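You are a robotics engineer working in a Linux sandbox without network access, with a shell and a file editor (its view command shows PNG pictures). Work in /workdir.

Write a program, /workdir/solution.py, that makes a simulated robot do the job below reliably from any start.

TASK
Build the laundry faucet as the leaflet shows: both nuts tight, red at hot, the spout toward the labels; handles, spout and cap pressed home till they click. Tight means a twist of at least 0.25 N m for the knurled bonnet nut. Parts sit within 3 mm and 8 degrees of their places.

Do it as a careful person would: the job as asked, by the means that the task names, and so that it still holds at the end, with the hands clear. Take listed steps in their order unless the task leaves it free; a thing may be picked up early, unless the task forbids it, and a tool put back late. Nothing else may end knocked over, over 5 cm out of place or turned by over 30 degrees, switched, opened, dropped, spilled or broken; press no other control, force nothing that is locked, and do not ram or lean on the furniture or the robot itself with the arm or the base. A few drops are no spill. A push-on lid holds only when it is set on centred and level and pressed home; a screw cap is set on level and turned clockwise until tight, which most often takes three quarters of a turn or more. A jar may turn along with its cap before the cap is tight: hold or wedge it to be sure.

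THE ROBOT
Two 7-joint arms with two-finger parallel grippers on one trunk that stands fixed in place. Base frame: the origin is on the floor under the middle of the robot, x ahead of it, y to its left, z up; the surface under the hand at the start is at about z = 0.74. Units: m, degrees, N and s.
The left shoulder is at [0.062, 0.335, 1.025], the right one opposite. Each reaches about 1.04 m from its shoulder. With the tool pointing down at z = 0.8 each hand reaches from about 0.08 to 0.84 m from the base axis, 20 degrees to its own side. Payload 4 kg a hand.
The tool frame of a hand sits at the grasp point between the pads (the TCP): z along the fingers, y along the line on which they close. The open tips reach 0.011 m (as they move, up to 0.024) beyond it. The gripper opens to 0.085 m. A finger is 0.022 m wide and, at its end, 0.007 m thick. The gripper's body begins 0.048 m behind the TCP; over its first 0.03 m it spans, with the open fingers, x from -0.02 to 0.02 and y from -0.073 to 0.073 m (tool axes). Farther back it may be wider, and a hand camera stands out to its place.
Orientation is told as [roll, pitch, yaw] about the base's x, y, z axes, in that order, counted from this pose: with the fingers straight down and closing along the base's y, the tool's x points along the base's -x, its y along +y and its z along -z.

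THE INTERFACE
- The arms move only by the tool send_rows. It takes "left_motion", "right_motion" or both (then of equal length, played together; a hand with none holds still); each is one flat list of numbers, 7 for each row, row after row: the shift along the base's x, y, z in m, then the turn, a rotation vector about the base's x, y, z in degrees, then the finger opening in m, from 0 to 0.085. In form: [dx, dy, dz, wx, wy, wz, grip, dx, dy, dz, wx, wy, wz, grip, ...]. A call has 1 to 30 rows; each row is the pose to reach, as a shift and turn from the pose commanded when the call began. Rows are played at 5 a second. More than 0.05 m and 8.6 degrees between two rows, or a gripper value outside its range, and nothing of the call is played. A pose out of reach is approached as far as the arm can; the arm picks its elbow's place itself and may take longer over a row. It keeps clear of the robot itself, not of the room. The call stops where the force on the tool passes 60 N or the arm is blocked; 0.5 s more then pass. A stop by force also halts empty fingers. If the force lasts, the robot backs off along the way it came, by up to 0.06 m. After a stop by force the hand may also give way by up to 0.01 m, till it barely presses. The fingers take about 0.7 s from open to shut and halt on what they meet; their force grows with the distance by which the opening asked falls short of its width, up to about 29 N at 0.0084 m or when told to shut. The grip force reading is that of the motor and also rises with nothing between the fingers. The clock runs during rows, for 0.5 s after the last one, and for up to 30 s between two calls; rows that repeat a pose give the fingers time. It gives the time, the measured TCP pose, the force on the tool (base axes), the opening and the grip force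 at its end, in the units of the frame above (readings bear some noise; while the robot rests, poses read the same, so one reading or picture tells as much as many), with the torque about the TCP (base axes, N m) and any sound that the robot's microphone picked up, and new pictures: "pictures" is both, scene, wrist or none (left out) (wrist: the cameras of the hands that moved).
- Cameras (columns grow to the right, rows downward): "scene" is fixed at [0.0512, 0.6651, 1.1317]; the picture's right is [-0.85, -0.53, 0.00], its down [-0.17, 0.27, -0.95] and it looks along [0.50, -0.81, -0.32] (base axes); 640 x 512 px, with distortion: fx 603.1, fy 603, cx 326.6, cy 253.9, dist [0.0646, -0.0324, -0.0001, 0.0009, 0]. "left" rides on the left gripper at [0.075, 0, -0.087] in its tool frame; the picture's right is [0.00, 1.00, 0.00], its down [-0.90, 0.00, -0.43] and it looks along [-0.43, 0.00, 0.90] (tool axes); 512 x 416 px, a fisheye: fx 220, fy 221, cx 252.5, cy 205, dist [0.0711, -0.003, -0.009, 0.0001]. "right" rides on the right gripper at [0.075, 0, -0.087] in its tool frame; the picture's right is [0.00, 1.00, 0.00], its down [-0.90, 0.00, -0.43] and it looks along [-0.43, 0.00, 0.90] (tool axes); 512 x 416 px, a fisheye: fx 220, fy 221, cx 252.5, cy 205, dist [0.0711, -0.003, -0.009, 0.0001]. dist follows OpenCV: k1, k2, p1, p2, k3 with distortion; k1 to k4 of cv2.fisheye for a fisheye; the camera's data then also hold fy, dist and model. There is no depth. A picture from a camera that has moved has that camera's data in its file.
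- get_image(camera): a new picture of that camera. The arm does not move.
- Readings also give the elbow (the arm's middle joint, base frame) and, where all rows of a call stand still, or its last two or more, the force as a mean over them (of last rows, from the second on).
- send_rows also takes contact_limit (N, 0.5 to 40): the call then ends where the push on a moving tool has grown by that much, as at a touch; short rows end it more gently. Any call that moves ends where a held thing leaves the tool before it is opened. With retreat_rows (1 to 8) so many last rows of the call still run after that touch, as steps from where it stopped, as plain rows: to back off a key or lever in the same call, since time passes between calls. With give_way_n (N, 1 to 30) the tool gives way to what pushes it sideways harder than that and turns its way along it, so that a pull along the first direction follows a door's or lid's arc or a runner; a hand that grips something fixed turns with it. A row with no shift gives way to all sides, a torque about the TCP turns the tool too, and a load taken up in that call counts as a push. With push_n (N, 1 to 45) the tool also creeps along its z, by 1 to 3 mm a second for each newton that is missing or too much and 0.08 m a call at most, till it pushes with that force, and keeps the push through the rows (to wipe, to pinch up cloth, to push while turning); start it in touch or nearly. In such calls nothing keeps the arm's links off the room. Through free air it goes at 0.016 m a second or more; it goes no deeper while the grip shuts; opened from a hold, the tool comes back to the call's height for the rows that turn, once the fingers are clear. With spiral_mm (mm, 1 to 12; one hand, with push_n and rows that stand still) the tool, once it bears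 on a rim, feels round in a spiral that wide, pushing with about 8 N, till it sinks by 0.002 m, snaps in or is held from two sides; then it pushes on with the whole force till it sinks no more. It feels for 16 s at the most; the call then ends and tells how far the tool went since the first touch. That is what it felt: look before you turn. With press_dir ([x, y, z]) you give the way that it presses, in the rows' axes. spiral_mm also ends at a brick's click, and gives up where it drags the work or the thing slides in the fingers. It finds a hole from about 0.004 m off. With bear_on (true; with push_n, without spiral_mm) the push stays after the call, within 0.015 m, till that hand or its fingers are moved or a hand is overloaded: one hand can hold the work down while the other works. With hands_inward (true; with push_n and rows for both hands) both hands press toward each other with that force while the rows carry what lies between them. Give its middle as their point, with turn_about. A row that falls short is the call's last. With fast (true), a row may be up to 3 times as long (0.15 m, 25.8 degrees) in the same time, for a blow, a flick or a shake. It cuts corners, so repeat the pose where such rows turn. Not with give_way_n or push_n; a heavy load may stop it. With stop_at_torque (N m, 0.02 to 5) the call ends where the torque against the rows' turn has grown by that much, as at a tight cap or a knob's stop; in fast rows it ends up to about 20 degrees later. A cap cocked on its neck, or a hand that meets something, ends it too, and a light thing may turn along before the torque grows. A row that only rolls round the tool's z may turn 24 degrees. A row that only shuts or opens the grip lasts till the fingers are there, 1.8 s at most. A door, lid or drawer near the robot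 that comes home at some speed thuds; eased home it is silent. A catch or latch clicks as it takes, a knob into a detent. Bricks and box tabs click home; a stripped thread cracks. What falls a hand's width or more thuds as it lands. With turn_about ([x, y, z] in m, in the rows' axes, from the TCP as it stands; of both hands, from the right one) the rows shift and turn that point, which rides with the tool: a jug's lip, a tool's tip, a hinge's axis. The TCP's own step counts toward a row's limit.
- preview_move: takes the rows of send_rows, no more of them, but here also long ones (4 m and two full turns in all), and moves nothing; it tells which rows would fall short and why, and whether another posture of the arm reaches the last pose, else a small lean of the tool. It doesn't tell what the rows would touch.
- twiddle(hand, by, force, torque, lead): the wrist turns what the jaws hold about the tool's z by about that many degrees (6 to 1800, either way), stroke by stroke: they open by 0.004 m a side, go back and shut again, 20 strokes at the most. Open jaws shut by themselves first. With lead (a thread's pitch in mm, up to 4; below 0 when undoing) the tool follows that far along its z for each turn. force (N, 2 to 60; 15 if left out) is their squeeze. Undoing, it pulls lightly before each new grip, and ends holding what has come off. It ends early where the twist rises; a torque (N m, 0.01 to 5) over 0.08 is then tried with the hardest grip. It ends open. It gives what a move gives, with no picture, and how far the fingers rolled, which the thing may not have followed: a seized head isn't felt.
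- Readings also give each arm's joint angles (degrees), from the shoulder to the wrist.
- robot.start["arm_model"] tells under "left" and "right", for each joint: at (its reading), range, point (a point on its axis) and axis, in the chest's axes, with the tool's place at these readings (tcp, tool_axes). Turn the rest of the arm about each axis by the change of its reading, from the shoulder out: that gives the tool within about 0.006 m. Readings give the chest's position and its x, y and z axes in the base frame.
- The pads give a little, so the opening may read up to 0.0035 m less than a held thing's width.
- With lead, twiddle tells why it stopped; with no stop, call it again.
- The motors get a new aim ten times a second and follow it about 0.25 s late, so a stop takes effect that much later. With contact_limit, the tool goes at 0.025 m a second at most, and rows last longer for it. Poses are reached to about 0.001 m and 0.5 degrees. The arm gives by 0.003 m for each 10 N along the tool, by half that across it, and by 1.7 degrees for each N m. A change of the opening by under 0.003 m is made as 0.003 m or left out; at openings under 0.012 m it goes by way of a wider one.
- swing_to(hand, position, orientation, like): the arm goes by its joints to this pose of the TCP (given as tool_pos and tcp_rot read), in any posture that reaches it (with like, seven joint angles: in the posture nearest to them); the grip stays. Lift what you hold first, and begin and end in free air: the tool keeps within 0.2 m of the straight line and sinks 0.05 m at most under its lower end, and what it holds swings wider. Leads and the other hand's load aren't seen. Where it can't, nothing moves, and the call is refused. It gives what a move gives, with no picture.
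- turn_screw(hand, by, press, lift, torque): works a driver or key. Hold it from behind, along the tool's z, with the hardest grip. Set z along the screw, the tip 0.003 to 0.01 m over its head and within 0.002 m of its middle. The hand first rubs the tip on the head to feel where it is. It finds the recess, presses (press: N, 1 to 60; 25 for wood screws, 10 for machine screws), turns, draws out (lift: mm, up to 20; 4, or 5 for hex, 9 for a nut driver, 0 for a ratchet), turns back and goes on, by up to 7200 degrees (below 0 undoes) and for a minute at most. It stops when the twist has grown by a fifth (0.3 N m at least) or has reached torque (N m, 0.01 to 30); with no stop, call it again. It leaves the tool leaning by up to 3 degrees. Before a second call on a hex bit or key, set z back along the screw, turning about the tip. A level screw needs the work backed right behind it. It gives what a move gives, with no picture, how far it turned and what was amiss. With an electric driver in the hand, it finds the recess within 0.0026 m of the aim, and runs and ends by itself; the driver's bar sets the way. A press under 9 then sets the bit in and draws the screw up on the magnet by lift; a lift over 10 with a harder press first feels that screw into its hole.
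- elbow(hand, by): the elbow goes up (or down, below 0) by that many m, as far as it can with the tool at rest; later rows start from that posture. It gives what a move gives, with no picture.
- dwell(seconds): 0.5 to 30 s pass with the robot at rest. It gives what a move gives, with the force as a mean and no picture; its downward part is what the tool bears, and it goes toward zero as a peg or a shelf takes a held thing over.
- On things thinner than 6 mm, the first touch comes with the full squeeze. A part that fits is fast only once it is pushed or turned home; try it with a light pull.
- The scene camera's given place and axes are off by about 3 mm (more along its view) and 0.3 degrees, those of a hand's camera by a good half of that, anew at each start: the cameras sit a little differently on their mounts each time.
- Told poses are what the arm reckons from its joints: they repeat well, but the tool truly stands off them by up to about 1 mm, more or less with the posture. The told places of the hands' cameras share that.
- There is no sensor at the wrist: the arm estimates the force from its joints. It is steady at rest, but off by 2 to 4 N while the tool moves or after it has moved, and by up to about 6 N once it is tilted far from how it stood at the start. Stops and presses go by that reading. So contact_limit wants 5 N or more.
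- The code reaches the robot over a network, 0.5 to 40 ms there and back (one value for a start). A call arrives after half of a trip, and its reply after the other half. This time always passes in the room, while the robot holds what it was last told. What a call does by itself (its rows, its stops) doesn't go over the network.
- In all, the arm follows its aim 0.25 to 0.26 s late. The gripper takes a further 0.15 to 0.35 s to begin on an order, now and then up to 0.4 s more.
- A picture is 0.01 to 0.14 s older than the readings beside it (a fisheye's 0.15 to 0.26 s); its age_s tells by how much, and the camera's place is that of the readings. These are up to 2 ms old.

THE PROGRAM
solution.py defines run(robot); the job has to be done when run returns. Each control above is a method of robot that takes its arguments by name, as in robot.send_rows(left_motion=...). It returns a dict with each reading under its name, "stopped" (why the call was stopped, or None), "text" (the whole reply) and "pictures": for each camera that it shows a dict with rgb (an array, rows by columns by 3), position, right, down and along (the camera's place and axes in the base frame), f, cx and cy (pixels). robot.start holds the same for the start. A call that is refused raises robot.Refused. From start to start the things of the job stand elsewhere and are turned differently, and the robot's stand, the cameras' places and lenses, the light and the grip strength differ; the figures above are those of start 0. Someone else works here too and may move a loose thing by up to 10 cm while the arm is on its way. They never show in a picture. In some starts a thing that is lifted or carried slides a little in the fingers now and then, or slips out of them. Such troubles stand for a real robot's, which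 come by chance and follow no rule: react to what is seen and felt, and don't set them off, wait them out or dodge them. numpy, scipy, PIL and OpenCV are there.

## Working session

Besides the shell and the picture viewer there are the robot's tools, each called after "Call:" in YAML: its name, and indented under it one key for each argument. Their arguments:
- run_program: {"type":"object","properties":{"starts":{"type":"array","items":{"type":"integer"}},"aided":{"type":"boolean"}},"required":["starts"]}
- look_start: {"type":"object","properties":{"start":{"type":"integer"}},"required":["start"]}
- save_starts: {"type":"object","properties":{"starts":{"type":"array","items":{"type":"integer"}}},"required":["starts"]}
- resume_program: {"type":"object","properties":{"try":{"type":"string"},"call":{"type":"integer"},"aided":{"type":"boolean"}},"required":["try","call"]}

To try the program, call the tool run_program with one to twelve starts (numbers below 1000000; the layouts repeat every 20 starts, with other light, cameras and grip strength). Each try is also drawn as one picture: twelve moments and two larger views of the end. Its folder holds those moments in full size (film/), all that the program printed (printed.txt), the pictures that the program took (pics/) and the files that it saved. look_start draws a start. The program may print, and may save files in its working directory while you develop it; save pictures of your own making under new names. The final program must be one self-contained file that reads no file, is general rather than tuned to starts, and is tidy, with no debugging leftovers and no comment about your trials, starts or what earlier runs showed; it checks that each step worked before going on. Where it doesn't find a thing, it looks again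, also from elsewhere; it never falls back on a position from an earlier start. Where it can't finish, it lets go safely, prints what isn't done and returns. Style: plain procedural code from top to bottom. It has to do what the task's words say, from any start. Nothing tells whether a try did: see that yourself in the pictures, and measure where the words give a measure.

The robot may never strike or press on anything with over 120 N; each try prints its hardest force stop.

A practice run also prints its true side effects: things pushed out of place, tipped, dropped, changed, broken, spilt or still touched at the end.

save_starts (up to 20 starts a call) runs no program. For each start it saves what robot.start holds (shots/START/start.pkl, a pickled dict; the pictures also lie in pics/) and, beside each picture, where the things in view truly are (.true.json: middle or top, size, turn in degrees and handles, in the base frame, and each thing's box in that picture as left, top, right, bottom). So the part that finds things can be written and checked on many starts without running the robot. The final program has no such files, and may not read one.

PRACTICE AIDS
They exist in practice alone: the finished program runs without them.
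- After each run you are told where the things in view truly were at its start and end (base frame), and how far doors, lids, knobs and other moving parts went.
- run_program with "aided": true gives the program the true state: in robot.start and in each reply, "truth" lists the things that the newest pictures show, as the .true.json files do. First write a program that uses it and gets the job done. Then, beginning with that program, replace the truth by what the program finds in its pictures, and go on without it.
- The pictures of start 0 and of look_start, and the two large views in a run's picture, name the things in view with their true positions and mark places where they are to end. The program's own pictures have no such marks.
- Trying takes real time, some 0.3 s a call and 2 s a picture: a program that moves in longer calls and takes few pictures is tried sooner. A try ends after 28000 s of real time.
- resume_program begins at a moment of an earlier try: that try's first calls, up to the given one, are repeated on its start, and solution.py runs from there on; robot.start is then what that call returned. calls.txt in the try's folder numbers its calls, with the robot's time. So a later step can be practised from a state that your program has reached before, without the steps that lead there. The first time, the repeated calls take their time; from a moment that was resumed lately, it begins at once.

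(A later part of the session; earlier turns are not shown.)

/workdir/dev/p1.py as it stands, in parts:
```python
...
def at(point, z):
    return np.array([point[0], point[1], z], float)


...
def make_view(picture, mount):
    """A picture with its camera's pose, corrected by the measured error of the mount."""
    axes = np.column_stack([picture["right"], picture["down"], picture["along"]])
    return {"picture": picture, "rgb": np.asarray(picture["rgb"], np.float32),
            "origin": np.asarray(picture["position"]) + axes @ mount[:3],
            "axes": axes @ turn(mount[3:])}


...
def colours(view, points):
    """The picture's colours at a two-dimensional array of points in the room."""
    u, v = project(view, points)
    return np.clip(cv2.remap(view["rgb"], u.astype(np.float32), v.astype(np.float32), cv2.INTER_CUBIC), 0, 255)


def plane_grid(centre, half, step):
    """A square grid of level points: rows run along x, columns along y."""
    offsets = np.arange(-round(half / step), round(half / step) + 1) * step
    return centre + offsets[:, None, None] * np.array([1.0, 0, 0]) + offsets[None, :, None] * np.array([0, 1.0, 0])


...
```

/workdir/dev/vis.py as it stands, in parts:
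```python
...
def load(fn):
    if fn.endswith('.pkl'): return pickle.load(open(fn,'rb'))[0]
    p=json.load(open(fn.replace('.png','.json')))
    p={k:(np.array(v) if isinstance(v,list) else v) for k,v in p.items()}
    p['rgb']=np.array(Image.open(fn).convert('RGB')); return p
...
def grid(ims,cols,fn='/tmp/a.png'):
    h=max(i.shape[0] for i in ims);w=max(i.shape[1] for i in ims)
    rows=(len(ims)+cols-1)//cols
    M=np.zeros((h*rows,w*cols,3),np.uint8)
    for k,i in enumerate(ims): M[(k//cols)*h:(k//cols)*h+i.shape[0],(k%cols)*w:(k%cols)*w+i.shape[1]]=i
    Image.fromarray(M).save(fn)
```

```bash
cd /workdir; cat runs/006*/printed.txt | cut -c1-300 | grep -v -E '^   t.*w 0\.[0-9]+ +$' | sed 's/: the force on the tool.*//' | head -150
```

```text
PICK collar
 ring [ 0.55614938 -0.32554524  0.761     ] 0.01739021815141082 0.7888888888888889
 grip 0.0348 28.8
 off [-0.00004524  0.          0.0304    ]
 aim collar aim [ 0.46421266 -0.06955353 20.26628585] 0.9736842105263158 [-0.35101136 -0.26649617  0.        ] 0.01271056515096621 1.0
   t483.4 r [464.5 -69.5 822.2] e [ 0.6  0.3 11.8] [0.1, 0.1, -159.7] F [1.4, -0.5, 1.5] w 0.0348 {'contact_limit': 6} stopped in row 12 (right hand)
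 FOOT 0.7918000000000001
   t485.7 r [464.5 -69.7 822.3] e [ 0.  -0.2  0.1] [-0.2, 0.2, -159.2] F [1.5, 0.3, 7.4] w 0.0348 {'push_n': 8} 
 FOOT after push 8 0.7919
TRUTH spout collar [0.464, -0.07, 0.801] 0 -152.0 [0.792, 0.809]
PICK handle
 ring [0.55821514 0.22609639 0.773     ] 0.018768205983654754 0.7888888888888889
 grip 0.0 23.0
 off [-0.00059639  0.          0.0329    ]
 aim handle aim [ 0.46337275 -0.07056164 20.5367997 ] 0.9276315789473685 [-0.68536945  0.95183325  0.        ] 0.00419531396488894 0.5444444444444444
   t513.2 l [416.  -88.7 864.5] e [ 0.8 -0.  31.6] [0.1, 0.1, 90.0] F [1.0, 3.4, 0.7] w 0.0 {'contact_limit': 6} stopped in row 9 (left hand)
 FOOT 0.8316
TRUTH faucet handle [0.569, 0.278, 0.758] 0 -79.0 [0.744, 0.773]
TRUTH faucet handle [0.554, 0.142, 0.758] 0 -93.0 [0.744, 0.773]
   t515.5 l [416.2 -89.7 863.7] e [ 0.2 -1.  -0.8] [-0.2, 0.3, 90.0] F [-1.0, 5.3, 14.3] w 0.0 {'push_n': 15} 
 FOOT after push 15 0.8308
   t517.9 l [416.5 -90.1 863. ] e [ 0.3 -0.4 -0.7] [-0.5, 0.2, 90.0] F [-2.6, 9.3, 29.7] w 0.0 {'push_n': 30} 
 FOOT after push 30 0.8301
TRUTH faucet handle [0.569, 0.278, 0.758] 0 -79.0 [0.744, 0.773]
TRUTH faucet handle [0.554, 0.142, 0.758] 0 -93.0 [0.744, 0.773]
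PICK handle
 ring [0.55327113 0.14133833 0.773     ] 0.018788090578570872 0.8
 grip 0.0381 28.8
 off [-0.00023833  0.          0.0334    ]
 aim handle aim [ 0.46356811 -0.07101006 20.57373247] 0.9736842105263158 [-0.06697607  0.48112204  0.        ] 0.004220432384461813 0.5
   t538.3 l [511.9 -53.6 861.6] e [ 0.8 -0.2 28.2] [0.0, -0.1, 90.0] F [-0.1, 2.5, 3.0] w 0.0381 {'contact_limit': 6} stopped in row 11 (left hand)
 FOOT 0.8282
TRUTH faucet handle [0.569, 0.278, 0.758] 0 -79.0 [0.744, 0.773]
TRUTH faucet handle [0.512, -0.053, 0.843] 0 -93.0 [0.828, 0.857]
   t540.6 l [512.  -53.9 860.7] e [ 0.1 -0.3 -0.9] [-0.1, 0.0, 90.0] F [-1.8, 3.6, 14.4] w 0.0381 {'push_n': 15} 
 FOOT after push 15 0.8273
   t543.0 l [511.9 -56.7 841.5] e [ -0.1  -2.8 -19.2] [-0.2, 0.2, 90.1] F [-5.3, 4.0, 21.4] w 0.0376 {'push_n': 30} heard: snap
 FOOT after push 30 0.8081
TRUTH faucet handle [0.569, 0.278, 0.758] 0 -79.0 [0.744, 0.773]
TRUTH faucet handle [0.512, -0.053, 0.842] 0 -94.0 [0.827, 0.856]
PICK plug
 ring [ 0.35102482 -0.3392294   0.759     ] 0.009297087135961791 0.9888888888888889
 grip 0.0189 28.9
 off [0.0001706 0.        0.0338   ]
 aim plug aim [ 0.46384958 -0.06900489 20.38997205] 0.9342105263157895 [ 2.57100874 -1.26076046  0.        ] 0.0069216443064133906 0.34444444444444444
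   t567.4 r [416.7 -86.6 874.5] e [ 0.4  0.3 10.7] [0.0, 0.0, -90.1] F [1.0, -2.4, 1.0] w 0.0189 {'contact_limit': 6} stopped in row 10 (right hand)
 FOOT 0.8407
   t569.7 r [417.1 -86.2 874. ] e [ 0.4  0.4 -0.5] [0.2, 0.1, -90.1] F [0.4, -1.4, 10.0] w 0.0189 {'push_n': 10} 
 FOOT after push 10 0.8402
   t572.0 r [418.1 -85.5 873.2] e [ 1.   0.7 -0.8] [0.4, 0.3, -90.0] F [0.3, -0.2, 20.1] w 0.0189 {'push_n': 20} 
 FOOT after push 20 0.8393999999999999
TRUTH red index plug [0.418, -0.087, 0.849] 0 -82.0 [0.841, 0.857]
PICK plug
 ring [ 0.35788595 -0.39902063  0.759     ] 0.0091246867778071 0.7444444444444445
 grip 0.0189 28.2
 off [-0.00072063  0.          0.0333    ]
 aim plug aim [ 0.46407994 -0.06873698 20.37601692] 0.9078947368421053 [ 0.27779492 -0.9293531   0.        ] 0.007157006658460332 0.9555555555555556
   t595.6 r [512.  -51.5 882.3] e [ 0.3 -0.1 19. ] [0.0, 0.0, -90.0] F [-0.3, -0.7, 3.0] w 0.0189 {'contact_limit': 6} stopped in row 6 (right hand)
 FOOT 0.849
   t597.9 r [512.2 -51.3 882.2] e [ 0.2  0.2 -0.1] [0.2, 0.0, -90.1] F [-2.5, -1.6, 9.8] w 0.0189 {'push_n': 10} 
 FOOT after push 10 0.8489
   t600.2 r [512.2 -51.3 882.2] e [0. 0. 0.] [0.4, 0.1, -90.1] F [-4.2, -2.9, 20.8] w 0.0189 {'push_n': 20} 
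 FOOT after push 20 0.8489
TRUTH blue index plug [0.512, -0.052, 0.857] 0 -83.0 [0.849, 0.865]
[ 0.56051153 -0.45580728  0.828     ] 0.007150180644438522 1.0
(array([ 0.56151138, -0.45561219,  0.828     ]), np.float64(0.007401865638928203), 0.7222222222222222) 0.0156
TRUTH swing spout [0.498, -0.464, 0.91] 0 -83.0 [0.868, 0.952]
inhand [1.08210821 0.15280944 0.        ]
 aim spout aim [ 0.46388337 -0.06896358 20.29891645] 0.9210526315789473 [-0.09443965 -0.25427126  0.        ] 0.009067904941966803 0.7555555555555555
   t627.2 r [ 478.6 -107.9  872.9] e [ 0.   0.1 31. ] [0.2, -0.1, -69.6] F [0.9, -0.9, -1.6] w 0.016 {'contact_limit': 6} stopped in row 3 (right hand)
 FOOT 0.811
TRUTH swing spout [0.485, -0.127, 0.849] 2 20.0 [0.805, 0.894]
   t629.5 r [ 479.5 -110.3  870.1] e [ 0.9 -2.4 -2.8] [0.2, -0.1, -69.7] F [1.2, -3.8, 5.1] w 0.016 {'push_n': 8} 
 FOOT after push 8 0.8082
TRUTH swing spout [0.489, -0.137, 0.823] 20 20.0 [0.757, 0.889]
[ 0.46378893 -0.06921785  0.808     ] (array([ 0.4634649 , -0.07117444,  0.88      ]), np.float64(0.007204233586009747), 0.5222222222222223)
   t638.8 r [464.3 -68.9 899.4] e [0.5 0.3 9.4] [-0.3, -0.2, -69.7] F [1.6, 1.7, 1.9] w 0.0 {'contact_limit': 6} stopped in row 10 (right hand)
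   t641.2 r [466.6 -68.4 898.9] e [ 2.3  0.5 -0.5] [0.8, -0.3, -69.8] F [1.7, -1.8, 15.8] w 0.0 {'push_n': 15} 
 FOOT after push 15 0.7909
   t643.5 r [469.  -67.3 898.5] e [ 2.4  1.1 -0.4] [1.0, 0.0, -69.8] F [2.7, -1.8, 28.8] w 0.0 {'push_n': 30} 
 FOOT after push 30 0.7905
TRUTH swing spout [0.491, -0.136, 0.822] 20 21.0 [0.755, 0.889]
PICK float
 ring [ 0.48583031 -0.33379857  0.766     ] 0.0069233825907866866 0.9888888888888889
 grip 0.0139 28.8
 off [-0.00009857  0.          0.0396    ]
 aim float aim [ 0.46398001 -0.06893686 20.26367589] 0.8421052631578947 [ 0.27188539 -2.39450996  0.        ] 0.007578813242561189 0.5777777777777777
   t665.0 r [464.6 -69.6 902.1] e [ 0.2 -0.5  0.5] [0.0, 0.1, -89.8] F [-0.2, 0.9, 0.1] w 0.0139 {'contact_limit': 6} 
 FOOT 0.8625
   t667.1 r [464.  -68.9 940.8] e [-0.4  0.2  0.8] [0.1, 0.2, -90.3] F [-0.1, -0.1, 0.0] w 0.0296  heard: thud
TRUTH breaker float [0.133, 0.111, 0.053] 90 -57.0 [0.043, 0.063]
PICK cap
 ring [ 0.41831958 -0.35692681  0.77      ] 0.014943276455050452 0.8444444444444444
 grip 0.0308 28.9
 off [-0.00012681  0.          0.0332    ]
 aim cap aim [ 0.46391178 -0.06864113 20.35950877] 0.8223684210526315 [-0.89459842 -2.32523696  0.        ] 0.007844872169298136 0.4666666666666667
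   t686.0 r [463.8 -67.7 908.3] e [ 0.1  1.1 25.1] [0.1, 0.0, -89.9] F [1.9, 0.9, 3.0] w 0.0308 {'contact_limit': 6} stopped in row 7 (right hand)
 FOOT 0.8751
   t688.4 r [463.7 -69.  886. ] e [ -0.1  -1.3 -22.3] [0.1, 0.0, -89.8] F [1.3, 0.2, 0.2] w 0.0304 {'push_n': 15} 
 FOOT after push 15 0.8528
   t690.7 r [463.8 -61.3 850.2] e [  0.1   7.7 -35.8] [0.4, 0.3, -89.6] F [-0.5, 9.8, 14.6] w 0.0304 {'push_n': 30} 
 FOOT after push 30 0.817
TRUTH breaker cap [0.466, 0.032, 0.756] 0 -65.0 [0.74, 0.772]
```

```bash
cd /workdir/dev; cat > dv.py <<'E'
import sys,glob,pickle
sys.path.insert(0,'/workdir')
import numpy as np, cv2, vis
np.set_printoptions(precision=2,suppress=True,linewidth=200)
def shots(run,tag=None):
    out=[]
    for fn in sorted(glob.glob(f'/workdir/runs/{run}*/v[0-9]*.pkl')):
        x=pickle.load(open(fn,'rb'))
        if tag is None or (x[2] and tag in x[2]): out.append(dict(fn=fn,picture=x[0],mount=x[1],tag=x[2],hand=x[3],pos=x[4],rot=x[5],width=x[6],truth=x[7]))
    return out
def label(im,t):
    im=np.ascontiguousarray(im).astype(np.uint8); cv2.putText(im,t,(3,14),0,.5,(255,255,0),1); return im
E
python3 - <<'E'
from dv import *
from p1 import *
S=shots('006','spout')
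ims=[label(cv2.resize(s['picture']['rgb'],None,fx=1.25,fy=1.25,interpolation=cv2.INTER_CUBIC),s['tag']) for s in S]
vis.grid(ims,3)
ims=[]
for s in shots('006','handle aim')+shots('006','plug aim')+shots('006','collar aim')+shots('005','aim')[1::2]:
    v=make_view(s['picture'],s['mount']); z={'handle aim':.841,'plug aim':.856,'collar aim':.808,'nut aim':.816}.get(s['tag'],.812)
    ims.append(label(colours(v,plane_grid(at(v['origin'],z),.025,.000125)),s['tag']))
vis.grid(ims,4,'/tmp/b.png')
E
grep -A22 '^\[ 0.5605' ../runs/006*/printed.txt | cut -c1-120
```

```text
[ 0.56051153 -0.45580728  0.828     ] 0.007150180644438522 1.0
   t609.2 r [ 518.6 -462.1  865. ] e [-0.2 -1.2  0. ] [-0.1, -0.1, -173.2] F [-0.2, 1.8, 1.2] w 0.0348  
   t610.3 r [ 518.6 -462.1  805.9] e [-0.2 -1.2 -0.1] [0.0, -0.1, -173.2] F [1.4, 1.1, 0.5] w 0.0348  
   t611.0 r [ 518.4 -460.5  805.9] e [-0.6 -0.5 -0.1] [0.0, -0.1, -173.2] F [0.1, 0.8, 1.0] w 0.0348  
   t611.7 r [ 518.4 -460.6  805.8] e [-1.  -0.1 -0.2] [0.0, -0.1, -173.2] F [0.0, 0.8, 1.0] w 0.0348  
   t612.6 r [ 519.8 -461.   806. ] e [-0.  -0.2  0. ] [-0.1, -0.1, -173.2] F [-0.2, 0.7, 2.5] w 0.0348  
   t613.9 r [ 519.8 -461.1  805.9] e [-0.  -0.3 -0.1] [-0.1, -0.1, -173.2] F [0.2, 0.7, 2.4] w 0.0156  
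(array([ 0.56151138, -0.45561219,  0.828     ]), np.float64(0.007401865638928203), 0.7222222222222222) 0.0156
   t616.3 r [ 518.3 -461.3  929.9] e [-0.5 -0.4 -0.1] [0.0, -0.1, -173.2] F [1.3, 0.9, -0.2] w 0.0156  
TRUTH swing spout [0.498, -0.464, 0.91] 0 -83.0 [0.868, 0.952]
inhand [1.08210821 0.15280944 0.        ]
   t617.1 r [ 518.7 -461.3  949.5] e [-0.  -0.3 -0.5] [0.0, -0.1, -173.2] F [1.9, 1.5, -1.2] w 0.0156  
   t620.5 r [ 489.8 -138.4  949.7] e [-0.4  0.6 -0.3] [-0.2, -0.1, -69.5] F [-1.1, -0.6, -4.6] w 0.016  
   t621.6 r [ 489.4 -139.7  929.6] e [-0.8 -0.7 -0.4] [0.0, 0.0, -69.6] F [1.1, 1.7, 0.0] w 0.016  
 aim spout aim [ 0.46388337 -0.06896358 20.29891645] 0.9210526315789473 [-0.09443965 -0.25427126  0.        ] 0.00906790
   t622.5 r [ 478.4 -108.   929.7] e [ 0.  -0.4 -0.3] [0.0, 0.1, -69.6] F [0.4, 1.0, -1.1] w 0.016  
   t623.8 r [ 479.1 -108.5  872.4] e [ 0.7 -0.9  0.5] [0.0, 0.1, -69.6] F [1.6, -2.7, 1.6] w 0.016  
   t624.5 r [ 478.8 -108.2  872.7] e [ 1.1 -1.4  0.7] [0.1, -0.2, -69.7] F [1.8, -3.6, 0.5] w 0.016  
   t625.3 r [ 478.7 -108.2  872.7] e [ 1.4 -2.   0.7] [0.1, -0.2, -69.7] F [1.8, -3.6, 0.4] w 0.016  
   t626.0 r [ 478.6 -108.   872.8] e [ 1.7 -2.4  0.8] [0.1, -0.4, -69.8] F [2.2, -4.5, 0.7] w 0.016  
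   t627.2 r [ 478.6 -107.9  872.9] e [ 0.   0.1 31. ] [0.2, -0.1, -69.6] F [0.9, -0.9, -1.6] w 0.016 {'contact_limit': 6
 FOOT 0.811
TRUTH swing spout [0.485, -0.127, 0.849] 2 20.0 [0.805, 0.894]
```

View /tmp/a.png

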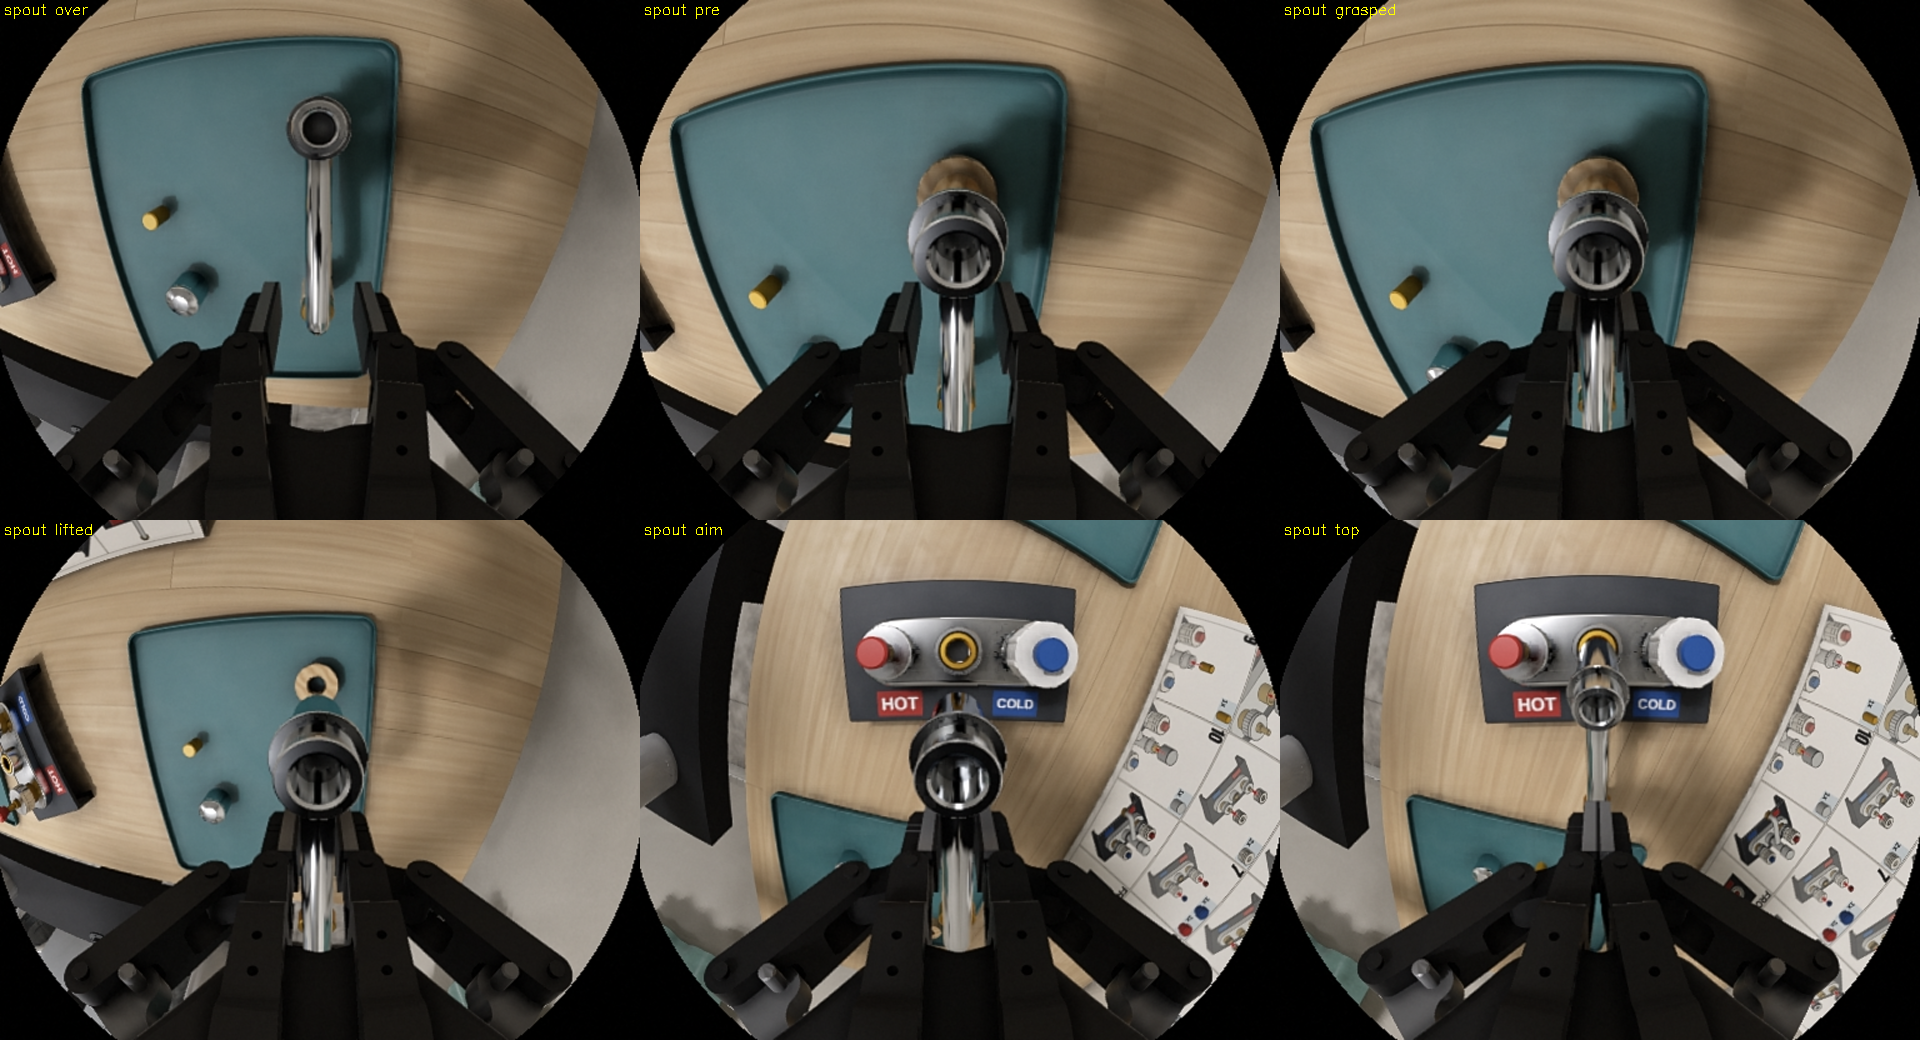

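View /tmp/b.png

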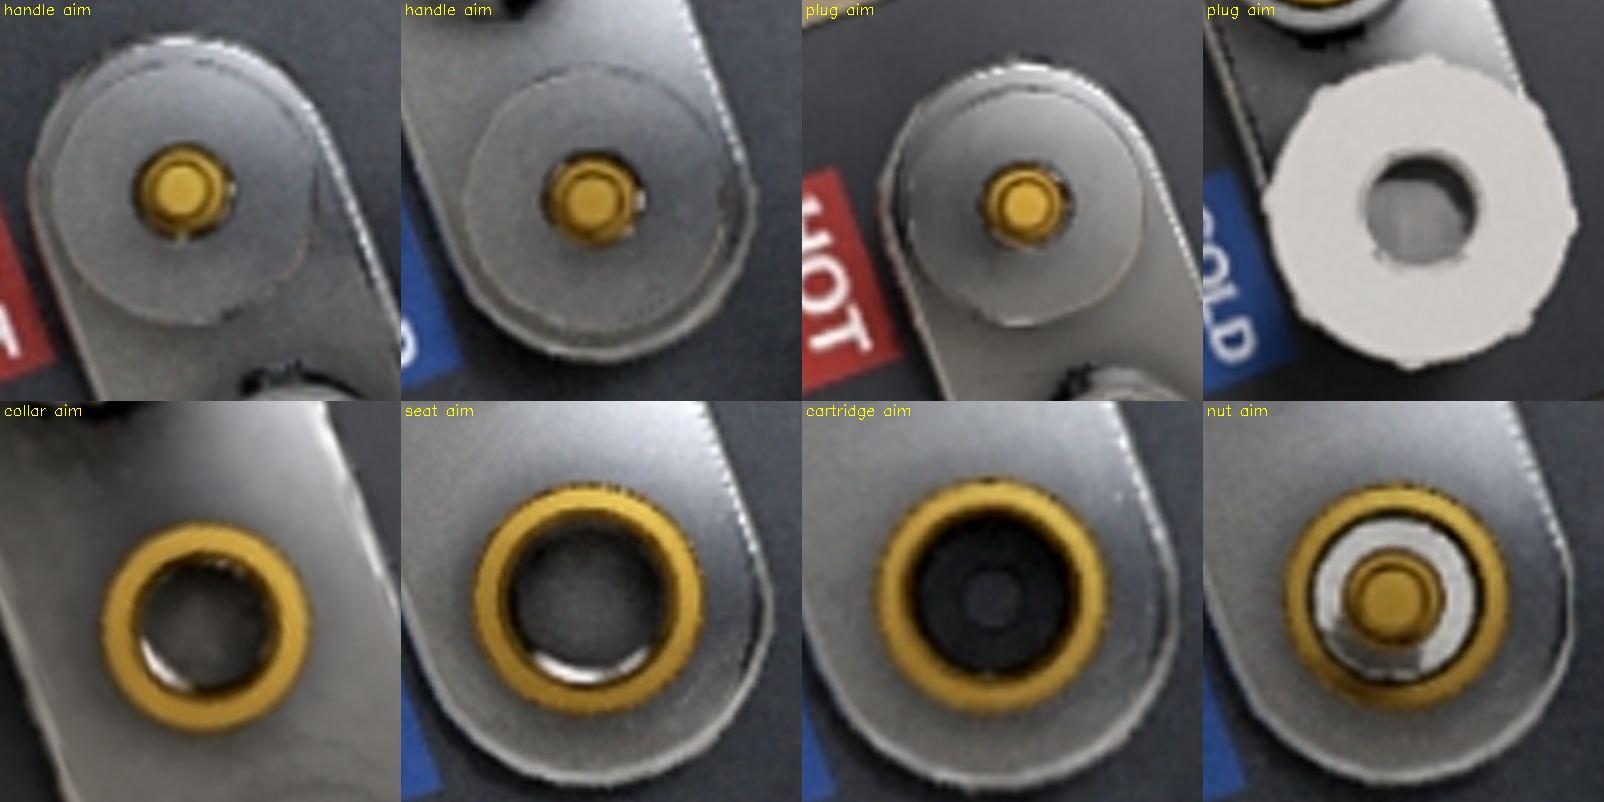

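```bash
cd /workdir; ls; ls dev runs; cat dev/p1.py
```

```text
dev
pics
runs
shots
solution.py
start0
tab.py
tab.txt
dev:
base.py
cal0.py
cal1.py
dv.py
p1.py
p3.py
t1.py
t2.py
try1.py
try2.py
vis.py

runs:
002_start0
003_start0
004_start0
005_start0
006_start0
"""Builds the laundry faucet in the leaflet's order, guided by the hand cameras."""
import cv2
import numpy as np
from scipy.ndimage import gaussian_filter1d
from scipy.optimize import least_squares
from scipy.spatial.transform import Rotation

# ---------------------------------------------------------------- dimensions (m)

TABLE = 0.740
TRAY = 0.744
DECK = 0.7752
VALVE_TOP = 0.812
CENTRE_TOP = 0.808
VALVE_SPACING = 0.0508
LABEL_OFFSET = 0.044
LABEL_HALF = (0.0201, 0.0111)

UP = np.array([0.0, 0.0, 1.0])
DOWN_POSE = np.diag([-1.0, 1.0, -1.0])
CAMERA_IN_TOOL = np.array([0.075, 0.0, -0.087])
SIDE = {"left": 1, "right": -1}

world = {}


def turn(vector):
    """Rotation matrix of a rotation vector given in degrees."""
    return Rotation.from_rotvec(np.asarray(vector, float), degrees=True).as_matrix()


def heading(angle):
    return np.array([np.cos(np.radians(angle)), np.sin(np.radians(angle)), 0.0])


def bearing(vector):
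    return float(np.degrees(np.arctan2(vector[1], vector[0])))


def wrap(angle, period=360.0):
    return (angle + period / 2) % period - period / 2


def at(point, z):
    return np.array([point[0], point[1], z], float)


def gap(a, b):
    return float(np.hypot(a[0] - b[0], a[1] - b[1]))


# ---------------------------------------------------------------- cameras

def make_view(picture, mount):
    """A picture with its camera's pose, corrected by the measured error of the mount."""
    axes = np.column_stack([picture["right"], picture["down"], picture["along"]])
    return {"picture": picture, "rgb": np.asarray(picture["rgb"], np.float32),
            "origin": np.asarray(picture["position"]) + axes @ mount[:3],
            "axes": axes @ turn(mount[3:])}


def project(view, points):
    picture = view["picture"]
    local = (np.asarray(points) - view["origin"]) @ view["axes"]
    radius = np.hypot(local[..., 0], local[..., 1]) + 1e-12
    angle = np.arctan2(radius, local[..., 2])
    k, square = picture["dist"], angle * angle
    scale = angle * (1 + square * (k[0] + square * (k[1] + square * (k[2] + square * k[3])))) / radius
    return (picture["cx"] + picture["f"] * scale * local[..., 0],
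            picture["cy"] + picture["fy"] * scale * local[..., 1])


def colours(view, points):
    """The picture's colours at a two-dimensional array of points in the room."""
    u, v = project(view, points)
    return np.clip(cv2.remap(view["rgb"], u.astype(np.float32), v.astype(np.float32), cv2.INTER_CUBIC), 0, 255)


def plane_grid(centre, half, step):
    """A square grid of level points: rows run along x, columns along y."""
    offsets = np.arange(-round(half / step), round(half / step) + 1) * step
    return centre + offsets[:, None, None] * np.array([1.0, 0, 0]) + offsets[None, :, None] * np.array([0, 1.0, 0])


def opponents(rgb):
    """Brightness and two colour differences."""
    r, g, b = rgb[..., 0], rgb[..., 1], rgb[..., 2]
    return np.stack([(r + g + b) / 6, r - g, (r + g) / 2 - b], axis=-1)


def find_edges(view, points, normals, span, channels=opponents):
    """How far along its normal the strongest edge lies from each point, and its strength."""
    step = 1e-4
    offsets = np.arange(-span - 6 * step, span + 6.5 * step, step)
    line = channels(colours(view, points[:, None] + offsets[None, :, None] * normals[:, None]))
    slope = gaussian_filter1d(line, 2.0, axis=1, order=1, mode="nearest")[:, 6:-6]
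    slope = np.linalg.norm(slope, axis=2) if slope.ndim == 3 else -slope
    best = slope.argmax(axis=1)
    peak = np.clip(best, 1, slope.shape[1] - 2)
    before, top, after = (slope[np.arange(len(points)), peak + i] for i in (-1, 0, 1))
    fine = np.clip(0.5 * (before - after) / np.minimum(before - 2 * top + after, -1e-9), -1, 1)
    return offsets[peak + 6] + fine * step, np.where(best == peak, top, 0.0)


def robust_solve(matrix, values, weights, scale):
    """Linear least squares that leaves outliers aside."""
    now = weights
    for width in (4, 2, 1, 1, 1, 1):
        normal = matrix.T @ (matrix * now[:, None]) + 1e-3 * np.eye(matrix.shape[1])
        solution = np.linalg.solve(normal, matrix.T @ (values * now))
        misses = matrix @ solution - values
        now = weights / (1 + (misses / (width * scale)) ** 2)
    return solution, misses


def ring_scores(rgb, step, radii):
    """For each pixel, how well the edges around it follow circles of these radii."""
    smooth = cv2.GaussianBlur(opponents(rgb), (0, 0), max(0.0004 / step, 0.6))
    level = cv2.GaussianBlur(rgb.mean(axis=2), (0, 0), 0.002 / step) + 25
    along_x = cv2.Sobel(smooth, cv2.CV_32F, 0, 1) / (8e3 * step)
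    along_y = cv2.Sobel(smooth, cv2.CV_32F, 1, 0) / (8e3 * step)
    xx, yy, xy = (along_x ** 2).sum(2), (along_y ** 2).sum(2), (along_x * along_y).sum(2)
    power = xx + yy + (0.045 * level) ** 2
    reach = int(max(radii) / step + 0.001 / step + 2)
    x, y = np.mgrid[-reach:reach + 1, -reach:reach + 1] * step
    rings = [np.exp(-0.5 * ((np.hypot(x, y) - r) / max(0.0003, 0.5 * step)) ** 2) for r in radii]
    band = sum(ring / ring.sum() for ring in rings) / len(rings)
    twice = 2 * np.arctan2(y, x)
    return (cv2.filter2D((xx - yy) / power, -1, (band * np.cos(twice)).astype(np.float32))
            + cv2.filter2D(2 * xy / power, -1, (band * np.sin(twice)).astype(np.float32)))


def fit_ring(view, centre, radius, search, others=(), channels=opponents):
    """Fits a level circle near the centre: its centre, its radius and the share of its rim that is seen."""
    step = 0.0004
    grid = plane_grid(centre, search + radius + 0.003, step)
    scores = ring_scores(colours(view, grid), step, (radius,) + tuple(others))
    scores[np.linalg.norm(grid - centre, axis=2) > search] = -1
    centre = grid.reshape(-1, 3)[scores.argmax()].copy()
    normals = np.array([heading(a) for a in range(0, 360, 4)])
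    matrix = np.column_stack([normals[:, :2], np.ones(len(normals))])
    for span in (0.0015, 0.0009):
        offsets, strength = find_edges(view, centre + radius * normals, normals, span, channels)
        weights = np.clip(strength / (np.percentile(strength, 60) + 1e-6), 0, 1)
        change, misses = robust_solve(matrix, offsets, weights, 0.00015)
        centre[:2] += change[:2]
        radius += change[2]
    return centre, radius, float(np.mean((np.abs(misses) < 0.0004) & (strength > 0.4)))


# ---------------------------------------------------------------- the faucet body

def body_point(body, along, across, z):
    """A point of the body: along runs from hot to cold, across away from the labels."""
    return at(body[:2], z) + along * heading(body[2]) + across * heading(body[2] + 90)


def label_outline(side):
    """Points and outward normals of a label's rim, in the body's axes."""
    points, normals = [], []
    for axis in (0, 1):
        for sign in (-1, 1):
            for share in np.linspace(-0.85, 0.85, 24 if axis else 14):
                normal, tangent = np.eye(3)[axis] * sign, np.eye(3)[1 - axis]
                points.append(normal * LABEL_HALF[axis] + tangent * share * LABEL_HALF[1 - axis])
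                normals.append(normal)
    return np.array(points) + [side * VALVE_SPACING, -LABEL_OFFSET, DECK], np.array(normals)


def label_edges(view, body, span):
    """The rims of both labels as the view shows them: expected points, normals, offsets, weights."""
    spin, found = turn(UP * body[2]), []
    for side, mix in ((-1, [1.0, -0.25, -0.25]), (1, [-0.25, -0.25, 1.0])):
        points, normals = label_outline(side)
        points, normals = points @ spin.T + at(body, 0), normals @ spin.T
        offsets, strength = find_edges(view, points, normals, span, lambda rgb: rgb @ np.float32(mix))
        rim = points + offsets[:, None] * normals
        inside, outside = colours(view, np.array([rim - 0.0012 * normals, rim + 0.0015 * normals]))
        main, other = (0, 2) if side < 0 else (2, 0)
        real = (inside[:, main] > 1.3 * inside[:, other] + 5) & (outside[:, main] < 0.85 * inside[:, main])
        found.append((points, normals, offsets, (real & (strength > 0.6)).astype(float)))
    return [np.concatenate(column) for column in zip(*found)]


def fit_body(view, body, spans=(0.004, 0.002, 0.001)):
    """Refines the body's (x, y, yaw) on its labels; also gives the share of their rims that fits."""
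    body = np.array(body, float)
    for span in spans:
        points, normals, offsets, weights = label_edges(view, body, span)
        levers = np.cross(points - at(body, DECK), normals)[:, 2]
        outward = (points - at(view["origin"], DECK)) / (view["origin"][2] - DECK)
        matrix = np.column_stack([normals[:, :2], levers / 0.05, (outward * normals).sum(1)])
        matrix = np.vstack([matrix, [0, 0, 0, 0.3]])
        change, misses = robust_solve(matrix, np.append(offsets, 0), np.append(weights, 1), span / 6)
        body += [change[0], change[1], np.degrees(change[2] / 0.05)]
    return body, float(np.mean((np.abs(misses[:-1]) < 0.0005) * weights))


def find_body(view):
    """Looks for the red and the blue label at their spacing; gives (x, y, yaw) or None."""
    step = 0.0015
    grid = plane_grid(at(view["origin"], DECK), 0.42, step)
    rgb = cv2.GaussianBlur(colours(view, grid), (0, 0), 0.7)
    r, g, b = rgb[..., 0], rgb[..., 1], rgb[..., 2]
    blobs = []
    for mask in ((r > 1.45 * g + 5) & (g < 1.3 * b + 8), (b > 1.15 * g + 5) & (b > 1.4 * r)):
        mask = cv2.morphologyEx(mask.astype(np.uint8), cv2.MORPH_CLOSE, np.ones((7, 7), np.uint8))
        count, labels, stats, _ = cv2.connectedComponentsWithStats(mask)
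        areas = stats[:, cv2.CC_STAT_AREA] * step ** 2
        blobs.append([grid[labels == i].mean(axis=0) for i in range(1, count) if 3e-4 < areas[i] < 2e-3])
    best, best_share = None, 0.4
    for hot in blobs[0]:
        for cold in blobs[1]:
            if abs(gap(hot, cold) - 2 * VALVE_SPACING) < 0.016:
                yaw = bearing(cold - hot)
                centre = (hot + cold) / 2 + LABEL_OFFSET * heading(yaw + 90)
                body, share = fit_body(view, [centre[0], centre[1], yaw], (0.008, 0.004, 0.002, 0.0015))
                if share > best_share:
                    best, best_share = body, share
    return best


def fit_mount(pictures, body):
    """Finds the error of a camera's mount from pictures of the labels taken at several wrist angles."""
    values = np.concatenate([np.zeros(6), body, [0.0, 0.0]])
    prior = np.array([0.002] * 3 + [0.2] * 3)
    for span in (0.005, 0.002, 0.001):
        rays = []
        for picture in pictures:
            view = make_view(picture, values[:6])
            points, normals, offsets, weights = label_edges(view, values[6:9], span)
            keep, back = weights > 0, turn(-UP * values[8])
            seen = (points + offsets[:, None] * normals - view["origin"]) @ view["axes"]
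            rays.append((seen[keep], (points[keep] - at(values[6:8], 0)) @ back.T, normals[keep] @ back.T))

        def misses(x):
            found = [x[:6] / prior * 0.0003, [x[9] * 0.3]]
            for picture, (seen, points, normals) in zip(pictures, rays):
                axes = np.column_stack([picture["right"], picture["down"], picture["along"]])
                origin = picture["position"] + axes @ x[:3]
                ray = seen @ (axes @ turn(x[3:6])).T
                hit = origin + ray * ((DECK + x[9] - origin[2]) / ray[:, 2:]) - at(x[6:8], 0)
                found.append((((hit @ turn(UP * x[8]) - points) * normals).sum(axis=1) - x[10]) * 0.3)
            return np.concatenate(found) * 1e3

        fit = least_squares(misses, values, loss="soft_l1", f_scale=0.15,
                            x_scale=np.concatenate([prior, [0.002, 0.002, 1, 0.002, 0.002]]))
        values = fit.x
    counts = [len(seen) for seen, _, _ in rays]
    spread = np.median(np.abs(fit.fun[7:])) / 300 if sum(counts) else 1.0
    print("mount", np.round(values[:3] * 1e3, 2), np.round(values[3:6], 2), np.round(values[6:9], 4), np.round(values[9:] * 1e3, 2), counts, round(spread * 1e3, 3))  #dbg
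    return values[:6], values[6:9], min(counts) > 50 and spread < 0.0004
```

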